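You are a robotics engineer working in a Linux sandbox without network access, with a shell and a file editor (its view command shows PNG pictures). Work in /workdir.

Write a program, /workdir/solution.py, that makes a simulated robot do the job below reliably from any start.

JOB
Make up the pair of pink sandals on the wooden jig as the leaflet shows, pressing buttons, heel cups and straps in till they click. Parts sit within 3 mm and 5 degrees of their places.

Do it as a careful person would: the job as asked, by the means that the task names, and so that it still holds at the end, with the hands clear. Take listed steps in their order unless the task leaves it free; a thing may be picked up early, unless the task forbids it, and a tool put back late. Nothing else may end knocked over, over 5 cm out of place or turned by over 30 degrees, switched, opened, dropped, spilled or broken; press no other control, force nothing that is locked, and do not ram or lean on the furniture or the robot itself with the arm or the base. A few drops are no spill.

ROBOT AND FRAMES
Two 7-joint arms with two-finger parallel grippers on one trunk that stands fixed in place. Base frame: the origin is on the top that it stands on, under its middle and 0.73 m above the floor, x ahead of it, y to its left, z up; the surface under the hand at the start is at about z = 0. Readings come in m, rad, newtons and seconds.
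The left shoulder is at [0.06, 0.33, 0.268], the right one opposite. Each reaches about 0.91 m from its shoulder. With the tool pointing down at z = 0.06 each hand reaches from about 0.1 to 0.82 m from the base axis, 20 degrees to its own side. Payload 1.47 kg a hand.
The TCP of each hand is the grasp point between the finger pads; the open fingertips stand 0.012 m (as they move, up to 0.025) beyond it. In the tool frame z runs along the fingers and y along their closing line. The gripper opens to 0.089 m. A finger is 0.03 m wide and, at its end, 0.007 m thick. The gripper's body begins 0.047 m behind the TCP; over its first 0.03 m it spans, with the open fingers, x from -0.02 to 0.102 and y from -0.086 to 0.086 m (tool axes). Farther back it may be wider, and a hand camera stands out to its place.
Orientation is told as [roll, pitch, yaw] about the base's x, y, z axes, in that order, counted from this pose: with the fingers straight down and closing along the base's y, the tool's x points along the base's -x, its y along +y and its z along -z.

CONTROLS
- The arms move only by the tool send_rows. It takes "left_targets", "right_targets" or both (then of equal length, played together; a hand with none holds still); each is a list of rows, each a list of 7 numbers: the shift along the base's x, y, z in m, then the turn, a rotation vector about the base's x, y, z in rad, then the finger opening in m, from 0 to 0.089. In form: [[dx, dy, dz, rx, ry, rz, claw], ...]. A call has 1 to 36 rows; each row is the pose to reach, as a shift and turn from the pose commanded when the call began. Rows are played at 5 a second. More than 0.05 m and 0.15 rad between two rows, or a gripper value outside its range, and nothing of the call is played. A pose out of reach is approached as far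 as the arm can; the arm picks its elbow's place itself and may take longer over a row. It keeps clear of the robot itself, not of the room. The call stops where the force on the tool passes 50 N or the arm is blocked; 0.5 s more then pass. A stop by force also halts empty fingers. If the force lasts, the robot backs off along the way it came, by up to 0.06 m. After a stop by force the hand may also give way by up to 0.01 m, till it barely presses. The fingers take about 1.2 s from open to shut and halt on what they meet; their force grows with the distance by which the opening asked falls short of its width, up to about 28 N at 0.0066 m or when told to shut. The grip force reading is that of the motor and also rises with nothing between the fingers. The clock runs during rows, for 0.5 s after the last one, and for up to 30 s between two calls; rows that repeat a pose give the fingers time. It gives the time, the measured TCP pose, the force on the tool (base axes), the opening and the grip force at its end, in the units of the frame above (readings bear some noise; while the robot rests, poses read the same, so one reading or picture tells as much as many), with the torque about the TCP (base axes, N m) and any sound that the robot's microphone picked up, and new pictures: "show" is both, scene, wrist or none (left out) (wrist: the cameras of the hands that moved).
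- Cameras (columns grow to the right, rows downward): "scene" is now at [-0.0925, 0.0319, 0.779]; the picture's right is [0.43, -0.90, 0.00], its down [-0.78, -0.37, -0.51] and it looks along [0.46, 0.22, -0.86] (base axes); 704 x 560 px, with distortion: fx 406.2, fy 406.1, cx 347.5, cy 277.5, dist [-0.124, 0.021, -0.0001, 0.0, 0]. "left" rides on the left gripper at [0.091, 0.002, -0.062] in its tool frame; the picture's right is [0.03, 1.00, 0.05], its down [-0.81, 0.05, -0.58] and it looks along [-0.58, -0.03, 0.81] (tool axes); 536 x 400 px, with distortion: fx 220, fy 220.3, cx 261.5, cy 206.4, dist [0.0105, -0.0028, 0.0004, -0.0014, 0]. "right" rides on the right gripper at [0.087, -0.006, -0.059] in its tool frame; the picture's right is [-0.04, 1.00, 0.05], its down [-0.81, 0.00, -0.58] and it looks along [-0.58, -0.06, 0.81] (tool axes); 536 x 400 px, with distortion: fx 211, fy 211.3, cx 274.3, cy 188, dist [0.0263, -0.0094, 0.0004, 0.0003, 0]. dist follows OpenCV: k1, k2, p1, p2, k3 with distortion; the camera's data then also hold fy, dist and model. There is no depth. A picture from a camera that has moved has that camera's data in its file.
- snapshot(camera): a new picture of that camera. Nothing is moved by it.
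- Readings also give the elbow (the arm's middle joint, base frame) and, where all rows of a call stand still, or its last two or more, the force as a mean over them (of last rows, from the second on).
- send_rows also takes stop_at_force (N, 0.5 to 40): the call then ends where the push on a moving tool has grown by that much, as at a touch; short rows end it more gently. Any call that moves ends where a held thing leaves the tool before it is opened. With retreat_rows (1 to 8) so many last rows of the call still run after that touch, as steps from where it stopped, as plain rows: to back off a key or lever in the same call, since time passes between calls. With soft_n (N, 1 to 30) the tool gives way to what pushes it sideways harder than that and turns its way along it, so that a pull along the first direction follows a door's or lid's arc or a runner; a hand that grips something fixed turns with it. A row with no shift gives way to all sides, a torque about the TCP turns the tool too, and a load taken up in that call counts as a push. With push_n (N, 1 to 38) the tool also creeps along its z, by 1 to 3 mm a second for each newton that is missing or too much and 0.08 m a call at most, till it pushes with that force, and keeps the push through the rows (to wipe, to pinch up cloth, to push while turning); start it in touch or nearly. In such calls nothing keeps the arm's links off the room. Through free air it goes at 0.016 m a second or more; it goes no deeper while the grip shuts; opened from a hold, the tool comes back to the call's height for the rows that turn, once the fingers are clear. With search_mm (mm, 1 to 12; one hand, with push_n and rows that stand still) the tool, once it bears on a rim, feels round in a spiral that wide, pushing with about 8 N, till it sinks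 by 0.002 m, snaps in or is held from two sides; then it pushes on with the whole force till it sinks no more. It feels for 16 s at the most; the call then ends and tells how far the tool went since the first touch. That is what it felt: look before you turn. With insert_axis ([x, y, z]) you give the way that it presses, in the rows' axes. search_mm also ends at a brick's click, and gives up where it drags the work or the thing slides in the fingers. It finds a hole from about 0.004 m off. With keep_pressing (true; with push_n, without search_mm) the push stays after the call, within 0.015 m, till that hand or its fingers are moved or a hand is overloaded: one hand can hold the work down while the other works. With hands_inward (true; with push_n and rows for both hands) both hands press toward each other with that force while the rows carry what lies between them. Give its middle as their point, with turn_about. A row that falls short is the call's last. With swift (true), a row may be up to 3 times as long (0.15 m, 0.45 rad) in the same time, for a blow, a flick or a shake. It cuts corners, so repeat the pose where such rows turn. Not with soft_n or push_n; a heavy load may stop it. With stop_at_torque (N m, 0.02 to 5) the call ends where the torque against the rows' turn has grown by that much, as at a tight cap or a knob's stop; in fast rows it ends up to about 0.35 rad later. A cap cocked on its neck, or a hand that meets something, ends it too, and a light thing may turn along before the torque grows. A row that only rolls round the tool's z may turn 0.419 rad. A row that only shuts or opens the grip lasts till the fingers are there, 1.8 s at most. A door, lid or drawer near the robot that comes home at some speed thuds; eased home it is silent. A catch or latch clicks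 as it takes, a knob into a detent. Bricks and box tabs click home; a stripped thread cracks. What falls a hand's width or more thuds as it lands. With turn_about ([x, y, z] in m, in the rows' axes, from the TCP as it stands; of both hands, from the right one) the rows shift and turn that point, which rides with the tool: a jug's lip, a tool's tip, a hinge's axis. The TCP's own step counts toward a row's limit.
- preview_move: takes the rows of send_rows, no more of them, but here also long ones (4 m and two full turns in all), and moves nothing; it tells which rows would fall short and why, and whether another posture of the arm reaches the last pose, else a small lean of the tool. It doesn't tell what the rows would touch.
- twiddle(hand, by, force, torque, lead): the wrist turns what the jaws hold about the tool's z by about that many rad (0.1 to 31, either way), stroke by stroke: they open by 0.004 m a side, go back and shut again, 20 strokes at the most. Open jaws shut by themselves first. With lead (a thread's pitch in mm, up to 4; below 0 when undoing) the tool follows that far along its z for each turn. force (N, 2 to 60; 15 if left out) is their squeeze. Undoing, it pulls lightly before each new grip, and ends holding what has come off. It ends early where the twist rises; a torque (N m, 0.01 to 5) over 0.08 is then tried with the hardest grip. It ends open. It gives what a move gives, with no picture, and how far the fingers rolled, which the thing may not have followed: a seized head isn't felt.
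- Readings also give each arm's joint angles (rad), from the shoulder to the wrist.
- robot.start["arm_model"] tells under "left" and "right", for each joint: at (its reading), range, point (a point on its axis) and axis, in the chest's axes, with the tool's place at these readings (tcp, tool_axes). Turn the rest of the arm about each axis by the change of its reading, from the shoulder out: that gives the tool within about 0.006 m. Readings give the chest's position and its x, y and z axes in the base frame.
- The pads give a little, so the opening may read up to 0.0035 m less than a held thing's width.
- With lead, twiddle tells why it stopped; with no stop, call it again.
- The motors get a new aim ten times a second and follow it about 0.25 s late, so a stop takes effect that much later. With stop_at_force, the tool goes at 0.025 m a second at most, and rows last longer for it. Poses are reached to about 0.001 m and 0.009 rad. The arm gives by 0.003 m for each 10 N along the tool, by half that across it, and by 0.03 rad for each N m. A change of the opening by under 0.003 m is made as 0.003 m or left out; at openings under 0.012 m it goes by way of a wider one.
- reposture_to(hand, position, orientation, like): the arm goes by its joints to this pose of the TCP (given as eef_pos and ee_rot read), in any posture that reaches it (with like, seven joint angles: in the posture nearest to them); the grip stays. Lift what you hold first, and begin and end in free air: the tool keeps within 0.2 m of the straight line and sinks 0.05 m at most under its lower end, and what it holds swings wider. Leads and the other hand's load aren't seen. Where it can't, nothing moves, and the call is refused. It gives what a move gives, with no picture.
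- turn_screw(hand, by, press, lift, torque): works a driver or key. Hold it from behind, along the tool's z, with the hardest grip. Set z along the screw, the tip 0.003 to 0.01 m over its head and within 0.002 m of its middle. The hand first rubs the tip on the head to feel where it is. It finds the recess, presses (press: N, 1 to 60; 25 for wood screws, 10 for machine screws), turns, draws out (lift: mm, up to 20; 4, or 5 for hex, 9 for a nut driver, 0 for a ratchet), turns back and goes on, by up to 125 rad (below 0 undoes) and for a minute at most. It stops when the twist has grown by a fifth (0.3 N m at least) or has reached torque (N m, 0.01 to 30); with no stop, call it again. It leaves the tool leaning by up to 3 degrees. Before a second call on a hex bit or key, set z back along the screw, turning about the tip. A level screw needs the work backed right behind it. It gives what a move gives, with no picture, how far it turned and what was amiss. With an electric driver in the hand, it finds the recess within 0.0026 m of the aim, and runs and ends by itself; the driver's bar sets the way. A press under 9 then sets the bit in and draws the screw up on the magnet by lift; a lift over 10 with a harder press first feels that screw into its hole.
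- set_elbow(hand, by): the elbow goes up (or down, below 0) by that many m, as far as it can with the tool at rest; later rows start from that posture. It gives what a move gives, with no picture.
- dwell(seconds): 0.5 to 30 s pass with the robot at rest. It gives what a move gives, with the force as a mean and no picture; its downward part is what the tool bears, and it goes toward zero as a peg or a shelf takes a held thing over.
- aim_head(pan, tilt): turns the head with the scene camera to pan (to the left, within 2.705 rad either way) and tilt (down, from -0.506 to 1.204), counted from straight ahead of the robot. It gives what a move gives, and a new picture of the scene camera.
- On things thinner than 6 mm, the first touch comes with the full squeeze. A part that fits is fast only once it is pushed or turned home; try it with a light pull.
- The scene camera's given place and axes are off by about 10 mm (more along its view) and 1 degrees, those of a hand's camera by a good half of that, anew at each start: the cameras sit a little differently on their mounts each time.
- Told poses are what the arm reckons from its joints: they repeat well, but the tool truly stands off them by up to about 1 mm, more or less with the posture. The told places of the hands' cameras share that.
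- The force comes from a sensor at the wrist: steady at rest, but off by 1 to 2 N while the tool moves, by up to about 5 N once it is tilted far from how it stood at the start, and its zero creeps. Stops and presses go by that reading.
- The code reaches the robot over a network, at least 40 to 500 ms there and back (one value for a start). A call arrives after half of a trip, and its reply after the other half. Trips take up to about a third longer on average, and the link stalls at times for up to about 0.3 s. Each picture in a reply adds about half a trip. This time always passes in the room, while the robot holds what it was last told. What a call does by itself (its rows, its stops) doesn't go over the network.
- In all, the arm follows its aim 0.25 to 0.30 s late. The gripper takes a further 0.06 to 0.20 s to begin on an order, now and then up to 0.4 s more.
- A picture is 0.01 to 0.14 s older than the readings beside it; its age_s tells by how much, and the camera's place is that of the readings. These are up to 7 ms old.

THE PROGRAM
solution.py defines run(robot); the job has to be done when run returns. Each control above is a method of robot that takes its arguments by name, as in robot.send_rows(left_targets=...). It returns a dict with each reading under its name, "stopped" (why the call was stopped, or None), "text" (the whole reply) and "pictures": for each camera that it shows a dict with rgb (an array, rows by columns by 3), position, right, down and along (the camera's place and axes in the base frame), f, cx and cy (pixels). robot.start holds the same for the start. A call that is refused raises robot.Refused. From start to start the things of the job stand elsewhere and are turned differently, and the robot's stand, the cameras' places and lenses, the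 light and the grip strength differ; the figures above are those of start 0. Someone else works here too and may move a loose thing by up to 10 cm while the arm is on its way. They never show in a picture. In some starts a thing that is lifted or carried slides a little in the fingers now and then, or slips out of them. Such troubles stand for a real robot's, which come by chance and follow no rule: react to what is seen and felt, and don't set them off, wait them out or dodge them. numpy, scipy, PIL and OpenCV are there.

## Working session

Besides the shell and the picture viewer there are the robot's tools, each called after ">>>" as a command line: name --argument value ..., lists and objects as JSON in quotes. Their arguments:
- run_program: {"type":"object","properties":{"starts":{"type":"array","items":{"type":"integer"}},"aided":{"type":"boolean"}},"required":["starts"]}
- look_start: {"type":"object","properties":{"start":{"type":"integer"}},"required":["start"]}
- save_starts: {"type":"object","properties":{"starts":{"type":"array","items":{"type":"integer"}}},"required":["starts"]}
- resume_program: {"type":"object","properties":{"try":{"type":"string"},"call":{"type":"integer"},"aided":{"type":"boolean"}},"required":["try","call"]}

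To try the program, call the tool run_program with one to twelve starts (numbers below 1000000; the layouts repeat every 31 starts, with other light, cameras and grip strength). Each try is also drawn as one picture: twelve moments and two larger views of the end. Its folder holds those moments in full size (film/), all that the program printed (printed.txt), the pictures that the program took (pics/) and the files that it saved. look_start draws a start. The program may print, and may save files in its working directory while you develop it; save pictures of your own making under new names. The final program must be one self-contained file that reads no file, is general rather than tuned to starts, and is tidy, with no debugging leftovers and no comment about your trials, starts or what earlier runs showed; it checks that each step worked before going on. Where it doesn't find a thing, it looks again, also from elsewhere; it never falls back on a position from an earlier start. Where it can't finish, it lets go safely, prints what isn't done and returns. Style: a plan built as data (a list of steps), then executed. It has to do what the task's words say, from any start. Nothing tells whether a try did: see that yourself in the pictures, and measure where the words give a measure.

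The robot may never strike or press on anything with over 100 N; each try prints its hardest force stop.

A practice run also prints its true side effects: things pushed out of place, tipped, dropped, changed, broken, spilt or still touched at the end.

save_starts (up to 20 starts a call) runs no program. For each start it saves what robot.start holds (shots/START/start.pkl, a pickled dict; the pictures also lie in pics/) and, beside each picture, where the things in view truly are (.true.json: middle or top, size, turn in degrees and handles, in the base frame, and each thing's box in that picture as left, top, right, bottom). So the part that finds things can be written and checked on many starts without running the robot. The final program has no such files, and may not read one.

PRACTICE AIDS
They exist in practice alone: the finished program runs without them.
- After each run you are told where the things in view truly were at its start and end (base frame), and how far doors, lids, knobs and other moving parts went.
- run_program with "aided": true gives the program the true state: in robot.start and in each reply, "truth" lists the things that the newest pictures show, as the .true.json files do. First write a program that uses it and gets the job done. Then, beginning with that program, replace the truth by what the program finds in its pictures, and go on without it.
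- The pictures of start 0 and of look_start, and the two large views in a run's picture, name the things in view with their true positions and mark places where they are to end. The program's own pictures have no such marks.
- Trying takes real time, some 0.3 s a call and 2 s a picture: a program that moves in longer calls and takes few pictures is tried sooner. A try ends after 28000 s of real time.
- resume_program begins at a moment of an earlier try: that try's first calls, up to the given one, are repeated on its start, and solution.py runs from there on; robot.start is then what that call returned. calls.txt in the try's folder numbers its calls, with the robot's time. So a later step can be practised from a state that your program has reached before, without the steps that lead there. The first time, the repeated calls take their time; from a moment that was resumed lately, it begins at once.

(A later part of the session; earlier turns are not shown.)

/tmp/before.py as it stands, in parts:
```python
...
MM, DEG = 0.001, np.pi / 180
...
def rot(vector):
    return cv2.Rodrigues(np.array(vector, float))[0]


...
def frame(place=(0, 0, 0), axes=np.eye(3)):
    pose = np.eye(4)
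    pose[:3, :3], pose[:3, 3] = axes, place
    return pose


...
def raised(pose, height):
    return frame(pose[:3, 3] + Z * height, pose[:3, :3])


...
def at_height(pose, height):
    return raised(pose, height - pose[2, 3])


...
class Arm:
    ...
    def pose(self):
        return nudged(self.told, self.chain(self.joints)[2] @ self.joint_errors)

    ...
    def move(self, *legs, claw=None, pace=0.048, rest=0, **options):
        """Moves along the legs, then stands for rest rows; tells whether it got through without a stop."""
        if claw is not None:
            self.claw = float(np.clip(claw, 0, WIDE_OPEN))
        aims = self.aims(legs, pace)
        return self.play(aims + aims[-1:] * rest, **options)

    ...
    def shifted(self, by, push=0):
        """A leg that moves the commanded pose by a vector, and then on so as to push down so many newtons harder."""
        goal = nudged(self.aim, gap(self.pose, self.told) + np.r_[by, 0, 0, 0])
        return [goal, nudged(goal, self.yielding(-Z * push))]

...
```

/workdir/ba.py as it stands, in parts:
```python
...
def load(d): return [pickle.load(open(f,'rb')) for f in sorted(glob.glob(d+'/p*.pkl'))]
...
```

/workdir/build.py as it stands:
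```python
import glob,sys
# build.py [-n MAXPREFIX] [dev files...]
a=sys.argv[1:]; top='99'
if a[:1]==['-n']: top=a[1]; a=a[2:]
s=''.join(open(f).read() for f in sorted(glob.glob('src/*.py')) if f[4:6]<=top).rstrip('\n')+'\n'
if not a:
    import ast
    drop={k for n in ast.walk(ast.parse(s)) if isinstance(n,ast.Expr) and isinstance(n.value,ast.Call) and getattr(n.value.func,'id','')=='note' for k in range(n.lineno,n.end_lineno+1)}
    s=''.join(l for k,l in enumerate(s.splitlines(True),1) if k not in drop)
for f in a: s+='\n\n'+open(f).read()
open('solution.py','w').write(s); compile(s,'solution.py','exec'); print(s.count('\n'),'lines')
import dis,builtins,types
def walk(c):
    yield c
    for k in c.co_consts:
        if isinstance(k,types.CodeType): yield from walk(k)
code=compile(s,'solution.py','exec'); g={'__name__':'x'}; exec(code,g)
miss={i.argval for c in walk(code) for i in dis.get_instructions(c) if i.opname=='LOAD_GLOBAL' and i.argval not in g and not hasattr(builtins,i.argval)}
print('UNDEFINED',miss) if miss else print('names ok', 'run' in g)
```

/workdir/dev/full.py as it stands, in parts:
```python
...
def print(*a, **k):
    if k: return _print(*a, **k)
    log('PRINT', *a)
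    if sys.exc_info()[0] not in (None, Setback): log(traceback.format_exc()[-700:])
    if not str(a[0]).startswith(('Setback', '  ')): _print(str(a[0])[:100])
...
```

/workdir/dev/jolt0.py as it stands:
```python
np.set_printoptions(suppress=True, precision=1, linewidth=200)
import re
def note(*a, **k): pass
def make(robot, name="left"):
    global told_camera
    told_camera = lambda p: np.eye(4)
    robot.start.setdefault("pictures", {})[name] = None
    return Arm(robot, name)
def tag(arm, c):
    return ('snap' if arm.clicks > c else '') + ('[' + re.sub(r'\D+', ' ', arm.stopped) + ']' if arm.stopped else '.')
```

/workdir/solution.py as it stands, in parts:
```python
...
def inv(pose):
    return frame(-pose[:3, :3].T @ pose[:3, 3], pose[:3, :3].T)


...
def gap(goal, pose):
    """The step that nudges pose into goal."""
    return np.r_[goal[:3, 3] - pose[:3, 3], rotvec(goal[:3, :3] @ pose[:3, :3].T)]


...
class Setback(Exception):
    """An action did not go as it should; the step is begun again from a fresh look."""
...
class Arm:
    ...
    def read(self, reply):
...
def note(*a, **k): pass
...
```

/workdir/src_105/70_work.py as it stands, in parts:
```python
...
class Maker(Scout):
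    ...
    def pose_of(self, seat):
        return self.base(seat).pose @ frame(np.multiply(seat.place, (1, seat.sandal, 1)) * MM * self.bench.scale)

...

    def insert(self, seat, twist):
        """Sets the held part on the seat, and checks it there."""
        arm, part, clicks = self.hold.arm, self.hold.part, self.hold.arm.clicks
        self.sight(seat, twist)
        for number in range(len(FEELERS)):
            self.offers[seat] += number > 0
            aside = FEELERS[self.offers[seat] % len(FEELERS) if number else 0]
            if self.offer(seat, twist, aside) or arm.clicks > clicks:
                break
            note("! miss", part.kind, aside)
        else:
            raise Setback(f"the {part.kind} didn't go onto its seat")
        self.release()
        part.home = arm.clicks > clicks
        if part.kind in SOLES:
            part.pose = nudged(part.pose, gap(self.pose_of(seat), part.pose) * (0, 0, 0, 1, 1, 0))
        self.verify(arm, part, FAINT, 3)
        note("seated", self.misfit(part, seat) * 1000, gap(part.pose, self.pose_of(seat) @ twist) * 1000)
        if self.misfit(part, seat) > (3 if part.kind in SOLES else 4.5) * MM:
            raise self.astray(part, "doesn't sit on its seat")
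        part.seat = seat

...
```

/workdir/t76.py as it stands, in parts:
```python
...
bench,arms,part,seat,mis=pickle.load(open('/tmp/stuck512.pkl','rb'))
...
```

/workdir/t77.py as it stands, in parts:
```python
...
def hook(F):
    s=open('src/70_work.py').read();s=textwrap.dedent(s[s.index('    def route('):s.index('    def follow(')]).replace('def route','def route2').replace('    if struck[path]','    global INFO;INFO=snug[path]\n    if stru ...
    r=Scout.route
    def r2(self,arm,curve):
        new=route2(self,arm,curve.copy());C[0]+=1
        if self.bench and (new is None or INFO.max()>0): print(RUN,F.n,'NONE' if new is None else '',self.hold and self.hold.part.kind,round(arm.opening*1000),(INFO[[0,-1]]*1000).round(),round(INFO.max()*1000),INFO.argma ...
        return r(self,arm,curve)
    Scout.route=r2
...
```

>>> resume_program --try "106_start272" --call 402

```text
start 272: the program ran to its end; ended at 537 s after 58 calls; force stops 0; side effects: none; picture: runs/117_start272/film.png
truly, at the start (base frame, m): left black outsole middle [0.263, 0.208, 0.013], turned 0.0 degrees; left cork midsole middle [0.242, 0.339, 0.001], turned 6.0 degrees; left cream footbed middle [0.223, 0.425, -0.001], turned 11.0 degrees; right black outsole middle [0.21, -0.147, 0.013], turned -165.0 degrees; right cork midsole middle [0.337, -0.218, 0.001], turned 3.0 degrees; right cream footbed middle [0.277, -0.343, -0.001], turned -8.0 degrees; teal cushion button middle [0.09, 0.209, -0.001], turned -120.0 degrees; teal cushion button middle [0.11, 0.074, -0.001], turned -10.0 degrees; pink heel cup middle [0.419, 0.252, 0.02], turned 6.0 degrees; pink buckle strap middle [0.488, 0.489, 0.004], turned -176.0 degrees; pink flower strap middle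 [0.552, 0.355, 0.005], turned -22.0 degrees; teal cushion button middle [0.112, -0.004, -0.001], turned 53.0 degrees; teal cushion button middle [0.167, -0.003, -0.001], turned -141.0 degrees; pink heel cup middle [0.554, -0.262, 0.016], turned -79.0 degrees; pink buckle strap middle [0.656, -0.293, 0.004], turned -180.0 degrees; pink flower strap middle [0.369, -0.097, 0.005], turned -31.0 degrees
truly, at the end (base frame, m): left black outsole middle [0.353, 0.113, 0.027], turned 5.0 degrees; left cork midsole middle [0.353, 0.113, 0.025], turned 5.0 degrees; left cream footbed middle [0.352, 0.114, 0.036], turned 5.0 degrees; right black outsole middle [0.366, -0.006, 0.027], turned 6.0 degrees; right cork midsole middle [0.366, -0.006, 0.025], turned 6.0 degrees; right cream footbed middle [0.366, -0.006, 0.036], turned 6.0 degrees; teal cushion button middle [0.294, 0.109, 0.046], turned -104.0 degrees; teal cushion button middle [0.11, 0.074, -0.001], turned -10.0 degrees; pink heel cup middle [0.419, 0.252, 0.02], turned 6.0 degrees; pink buckle strap middle [0.488, 0.489, 0.004], turned -176.0 degrees; teal cushion button middle [0.112, -0.004, -0.001], turned 53.0 degrees; teal cushion button middle [0.167, -0.003, -0.001], turned -141.0 degrees; pink heel cup middle [0.554, -0.262, 0.016], turned -79.0 degrees; pink buckle strap middle [0.656, -0.293, 0.004], turned -180.0 degrees; pink flower strap middle [0.369, -0.097, 0.005], turned -31.0 degrees; sandal leaflet middle [0.593, 0.078, 0.12], turned -84.0 degrees

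grip 0 5.0 0.0231 27.4: 4.8 12.5 . | 3.5 14.4 snap. | 3.5 19.7 . | 3.2 22.6 . | 0.8 22.4 . | -0.4 25.3 . | 
grip 0.0148 3.0 0.0231 22.6: 2.9 13.3 . | 4.8 5.4 . | 0.5 13.5 . | 0.3 19.0 . | -0.6 21.9 . | -1.1 25.8 . | 
grip 0 2.1 0.0231 27.5: 2.0 13.2 . | 2.0 16.0 . | 2.0 22.1 . | 0.3 22.9 . | -0.3 26.1 . | -0.9 29.8 . | 
grip 0.0148 4.2 0.0231 27.1: 4.0 12.3 . | 4.0 18.8 . | 4.0 21.4 . | 4.0 27.9 . | 4.0 31.7 . | 3.9 38.4 . | 
grip 0.0148 1.6 0.0231 22.3: 1.5 13.4 . | 1.4 16.9 . | 0.8 18.3 . | -0.8 21.3 . | -1.3 26.3 . | -1.4 29.9 . |
```

```bash
cd /workdir && cat > dev/jolt.py <<'E'
def run(robot):
    arm = make(robot); home = arm.pose; bed = home[2, 3] - 0.005 - 0.0248 - 0.0096
    def tips(): return round((arm.pose[2, 3] - 0.02495 - bed) * 1000, 1)
    for n, h in enumerate((6.5, 2.5, 3.5, 4.5, 5.5, 6.5, 7.5, 3, 4, 5, 6, 7)):
        arm.move(arm.pose); arm.move(claw=0.034)
        arm.move(at_height(home, bed + h * MM + 0.02495) @ frame(axes=rot(Z * .04 * n)), pace=0.005)
        arm.move(claw=0); print('grip', tips(), arm.opening, arm.squeeze, end=': '); c = arm.clicks
        arm.move(arm.shifted(0 * Z, 34), pace=0.007); print(tips(), arm.opening, arm.force, tag(arm, c))
    arm.move(arm.pose); arm.move(claw=0.034)
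    arm.move(raised(home, 0.03))
E
python build.py dev/jolt0.py dev/jolt.py
```

```text
2272 lines
names ok True
```

>>> resume_program --try "106_start272" --call 402

```text
start 272: the program ran to its end; ended at 556 s after 63 calls; force stops 1, the hardest at 55 N; side effects: none; picture: runs/118_start272/film.png
truly, at the start (base frame, m): left black outsole middle [0.263, 0.208, 0.013], turned 0.0 degrees; left cork midsole middle [0.242, 0.339, 0.001], turned 6.0 degrees; left cream footbed middle [0.223, 0.425, -0.001], turned 11.0 degrees; right black outsole middle [0.21, -0.147, 0.013], turned -165.0 degrees; right cork midsole middle [0.337, -0.218, 0.001], turned 3.0 degrees; right cream footbed middle [0.277, -0.343, -0.001], turned -8.0 degrees; teal cushion button middle [0.09, 0.209, -0.001], turned -120.0 degrees; teal cushion button middle [0.11, 0.074, -0.001], turned -10.0 degrees; pink heel cup middle [0.419, 0.252, 0.02], turned 6.0 degrees; pink buckle strap middle [0.488, 0.489, 0.004], turned -176.0 degrees; pink flower strap middle [0.552, 0.355, 0.005], turned -22.0 degrees; teal cushion button middle [0.112, -0.004, -0.001], turned 53.0 degrees; teal cushion button middle [0.167, -0.003, -0.001], turned -141.0 degrees; pink heel cup middle [0.554, -0.262, 0.016], turned -79.0 degrees; pink buckle strap middle [0.656, -0.293, 0.004], turned -180.0 degrees; pink flower strap middle [0.369, -0.097, 0.005], turned -31.0 degrees
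truly, at the end (base frame, m): left black outsole middle [0.354, 0.114, 0.027], turned 6.0 degrees; left cork midsole middle [0.353, 0.114, 0.025], turned 6.0 degrees; left cream footbed middle [0.353, 0.115, 0.036], turned 7.0 degrees; right black outsole middle [0.366, -0.006, 0.027], turned 6.0 degrees; right cork midsole middle [0.366, -0.006, 0.025], turned 6.0 degrees; right cream footbed middle [0.366, -0.006, 0.036], turned 6.0 degrees; teal cushion button middle [0.295, 0.108, 0.046], turned -95.0 degrees; teal cushion button middle [0.11, 0.074, -0.001], turned -10.0 degrees; pink heel cup middle [0.419, 0.252, 0.02], turned 6.0 degrees; pink buckle strap middle [0.488, 0.489, 0.004], turned -176.0 degrees; teal cushion button middle [0.112, -0.004, -0.001], turned 53.0 degrees; teal cushion button middle [0.167, -0.003, -0.001], turned -141.0 degrees; pink heel cup middle [0.554, -0.262, 0.016], turned -79.0 degrees; pink buckle strap middle [0.656, -0.293, 0.004], turned -180.0 degrees; pink flower strap middle [0.369, -0.097, 0.005], turned -31.0 degrees; sandal leaflet middle [0.593, 0.078, 0.12], turned -84.0 degrees
grip 9.4 0.0 22.6: 9.2 0.0 [ 1.1 -0.8 31.2] .
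grip 1.8 0.0231 27.1: -0.9 0.0231 [ 2.2  0.3 27.1] .
grip 4.8 0.0231 28.1: 3.9 0.0231 [ 1.9 -2.8 32.3] .
grip 4.0 0.0231 27.9: 3.8 0.0231 [ 1.3 -0.7 31.8] .
grip 4.9 0.0231 27.4: 4.8 0.0231 [ 0.7 -0.7 31.4] .
grip 6.4 0.0231 28.0: 6.2 0.0231 [ 0.9 -0.7 31.3] .
grip 9.3 0.0 22.4: 8.8 0.0 [ 1.5 -1.2 35.4] .
grip 3.0 0.0231 27.4: 2.5 0.0231 [ 1.  -0.8 31.1] .
grip 3.6 0.0231 28.2: 2.8 0.0231 [ 1.4  1.9 31.9] .
grip 5.2 0.0231 28.0: 4.0 0.0231 [ 2.  -1.2 29.5] .
grip 6.0 0.0231 28.3: 5.9 0.0231 [ 1.2 -0.9 31.4] .
grip 9.3 0.0 21.8: 9.0 0.0 [ 0.5 -1.  37.9] .
```

>>> resume_program --try "106_start276" --call 452

```text
start 276: the program ran to its end; ended at 795 s after 63 calls; force stops 0; side effects: none; picture: runs/119_start276/film.png
truly, at the start (base frame, m): left black outsole middle [0.389, 0.482, 0.015], turned 9.0 degrees; left cork midsole middle [0.417, 0.595, 0.003], turned -22.0 degrees; left cream footbed middle [0.489, 0.717, 0.0], turned -90.0 degrees; right black outsole middle [0.361, 0.122, 0.015], turned -18.0 degrees; right cork midsole middle [0.347, 0.018, 0.003], turned -15.0 degrees; right cream footbed middle [0.239, -0.081, 0.0], turned -27.0 degrees; teal cushion button middle [0.266, 0.314, 0.001], turned -49.0 degrees; teal cushion button middle [0.211, 0.129, 0.001], turned 147.0 degrees; pink heel cup middle [0.723, 0.535, 0.017], turned -15.0 degrees; pink buckle strap middle [0.711, 0.644, 0.006], turned 158.0 degrees; pink flower strap middle [0.611, 0.654, 0.022], turned -9.0 degrees; teal cushion button middle [0.17, 0.25, 0.001], turned -22.0 degrees; teal cushion button middle [0.242, 0.281, 0.001], turned 15.0 degrees; pink heel cup middle [0.626, 0.005, 0.017], turned 132.0 degrees; pink buckle strap middle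 [0.328, 0.327, 0.006], turned 78.0 degrees; pink flower strap middle [0.11, 0.175, 0.006], turned 66.0 degrees
truly, at the end (base frame, m): left black outsole middle [0.478, 0.365, 0.029], turned -11.0 degrees; left cork midsole middle [0.478, 0.364, 0.027], turned -11.0 degrees; left cream footbed middle [0.478, 0.364, 0.038], turned -11.0 degrees; right black outsole middle [0.456, 0.242, 0.029], turned -9.0 degrees; right cork midsole middle [0.456, 0.243, 0.027], turned -10.0 degrees; right cream footbed middle [0.456, 0.242, 0.038], turned -10.0 degrees; teal cushion button middle [0.419, 0.376, 0.048], turned -93.0 degrees; teal cushion button middle [0.211, 0.129, 0.001], turned 147.0 degrees; pink heel cup middle [0.723, 0.535, 0.017], turned -15.0 degrees; pink buckle strap middle [0.711, 0.644, 0.006], turned 158.0 degrees; pink flower strap middle [0.611, 0.654, 0.022], turned -9.0 degrees; teal cushion button middle [0.17, 0.25, 0.001], turned -22.0 degrees; teal cushion button middle [0.242, 0.281, 0.001], turned 15.0 degrees; pink heel cup middle [0.626, 0.005, 0.017], turned 132.0 degrees; pink buckle strap middle [0.328, 0.327, 0.006], turned 78.0 degrees; pink flower strap middle [0.11, 0.175, 0.006], turned 66.0 degrees
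grip 6.3 0.0239 28.1: 4.8 0.0239 [ 0.5 -2.1 31.8] snap.
grip 2.3 0.0239 27.7: -1.3 0.0236 [ 2.4 -1.5 25.1] .
grip 3.2 0.0239 28.4: 0.6 0.0236 [ 3.1 -1.4 25.1] .
grip 3.9 0.0239 28.1: 2.4 0.0236 [ 1.5 -2.  27.6] .
grip 5.2 0.0239 28.3: 3.9 0.0239 [-0.1 -2.3 29.8] .
grip 7.4 0.0208 25.2: 9.0 0.0 [ 0.2  0.9 -0.2] [ 1 ]
grip 8.8 0.0 22.1: 8.6 0.0 [-2.5 -2.1 39.2] .
grip 2.8 0.0239 27.7: 0.8 0.0239 [ 1.9  0.8 27.4] .
grip 4.0 0.0239 27.2: 3.6 0.0239 [-3.2 -0.3 35. ] .
grip 4.5 0.0239 28.3: 4.4 0.0239 [-1.8  0.  32.7] .
grip 6.6 0.0229 27.9: 6.3 0.0229 [-1.3  0.2 34.2] .
grip 8.8 0.0 21.3: 8.6 0.0 [-0.5  0.9 34.4] .
```

```bash
cd /workdir && grep -n "def insert" -A24 src/70_work.py && python - <<'E'
p='src/70_work.py';s=open(p).read()
s=s.replace('''    def insert(self, seat, twist):
''','''    def push_in(self, goal):
        """Pushes the held part down toward a pose by its sides, where the fingers slip rather than bear too hard."""
        hold, arm, clicks = self.hold, self.hold.arm, self.hold.arm.clicks
        before = arm.pose @ inv(hold.grip)
        arm.move(arm.shifted(-Z * MM, 34), claw=0, pace=0.007)
        hold.grip = inv(goal if arm.clicks > clicks else before) @ arm.pose
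        note("push in", arm.clicks - clicks, arm.force, gap(arm.pose, before @ hold.anchor) * 1000, arm.opening)

    def insert(self, seat, twist):
''')
old='''            raise Setback(f"the {part.kind} didn't go onto its seat")
'''
assert s.count(old)==1
s=s.replace(old,old+'''        upright = arm.pose[2, 2] < -0.9
        if part.kind == "button" and upright and self.hold.kept and arm.clicks == clicks:
            self.push_in(self.pose_of(seat) @ twist)
''')
open(p,'w').write(s)
E
python build.py && diff final_105.py solution.py; awk 'length>120' solution.py | wc -l
python - <<'E'
import glob,pickle,numpy as np,collections
# tilt of the tool when buttons were let go on the jig, in recorded runs
T=[]
for f in sorted(glob.glob('runs/0[5-9]*/rec.pkl'))[-14:]:
    h=open(f,'rb');prev=None
    while True:
        try: n,k,r=pickle.load(h)
        except Exception: break
        if isinstance(r,dict) and 'left_width' in r:
            if prev:
                for a in('left','right'):
                    if .0205<prev[a+'_width']<.025 and prev[a+'_gripper_force']>10 and r[a+'_width']>.028 and r[a+'_eef_pos'][2]>.05: T.append(round(np.degrees(np.hypot(*r[a+'_ee_rot'][:2]))/5)*5)
            prev={x:r[x] for x in r if x!='pictures'}
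print(collections.Counter(T))
E
```

```text
416:    def insert(self, seat, twist):
417-        """Sets the held part on the seat, and checks it there."""
418-        arm, part, clicks = self.hold.arm, self.hold.part, self.hold.arm.clicks
419-        self.sight(seat, twist)
420-        for number in range(len(FEELERS)):
421-            self.offers[seat] += number > 0
422-            aside = FEELERS[self.offers[seat] % len(FEELERS) if number else 0]
423-            if self.offer(seat, twist, aside) or arm.clicks > clicks:
424-                break
425-            note("! miss", part.kind, aside)
426-        else:
427-            raise Setback(f"the {part.kind} didn't go onto its seat")
428-        self.release()
429-        part.home = arm.clicks > clicks
430-        if part.kind in SOLES:
431-            part.pose = nudged(part.pose, gap(self.pose_of(seat), part.pose) * (0, 0, 0, 1, 1, 0))
432-        self.verify(arm, part, FAINT, 3)
433-        note("seated", self.misfit(part, seat) * 1000, gap(part.pose, self.pose_of(seat) @ twist) * 1000)
434-        if self.misfit(part, seat) > (3 if part.kind in SOLES else 4.5) * MM:
435-            raise self.astray(part, "doesn't sit on its seat")
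436-        part.seat = seat
437-
438-    def touching(self, part, spot, opening, closing=Y):
439-        """An arm and a pose of its tool, as upright as it can reach, with the fingertips at a spot of the part."""
440-        yaws = bearing(closing) + np.array([-0.5, 0.5]) * np.pi
2234 lines
names ok True
1994a1995,2001
>     def push_in(self, goal):
>         """Pushes the held part down toward a pose by its sides, where the fingers slip rather than bear too hard."""
>         hold, arm, clicks = self.hold, self.hold.arm, self.hold.arm.clicks
>         before = arm.pose @ inv(hold.grip)
>         arm.move(arm.shifted(-Z * MM, 34), claw=0, pace=0.007)
>         hold.grip = inv(goal if arm.clicks > clicks else before) @ arm.pose
> 
2005a2013,2015
>         upright = arm.pose[2, 2] < -0.9
>         if part.kind == "button" and upright and self.hold.kept and arm.clicks == clicks:
>             self.push_in(self.pose_of(seat) @ twist)
0
Counter({0: 32})
```

```bash
cd /workdir && cp solution.py final_120.py && rm -rf src_120 && cp -r src src_120
```

```text
(no output)
```

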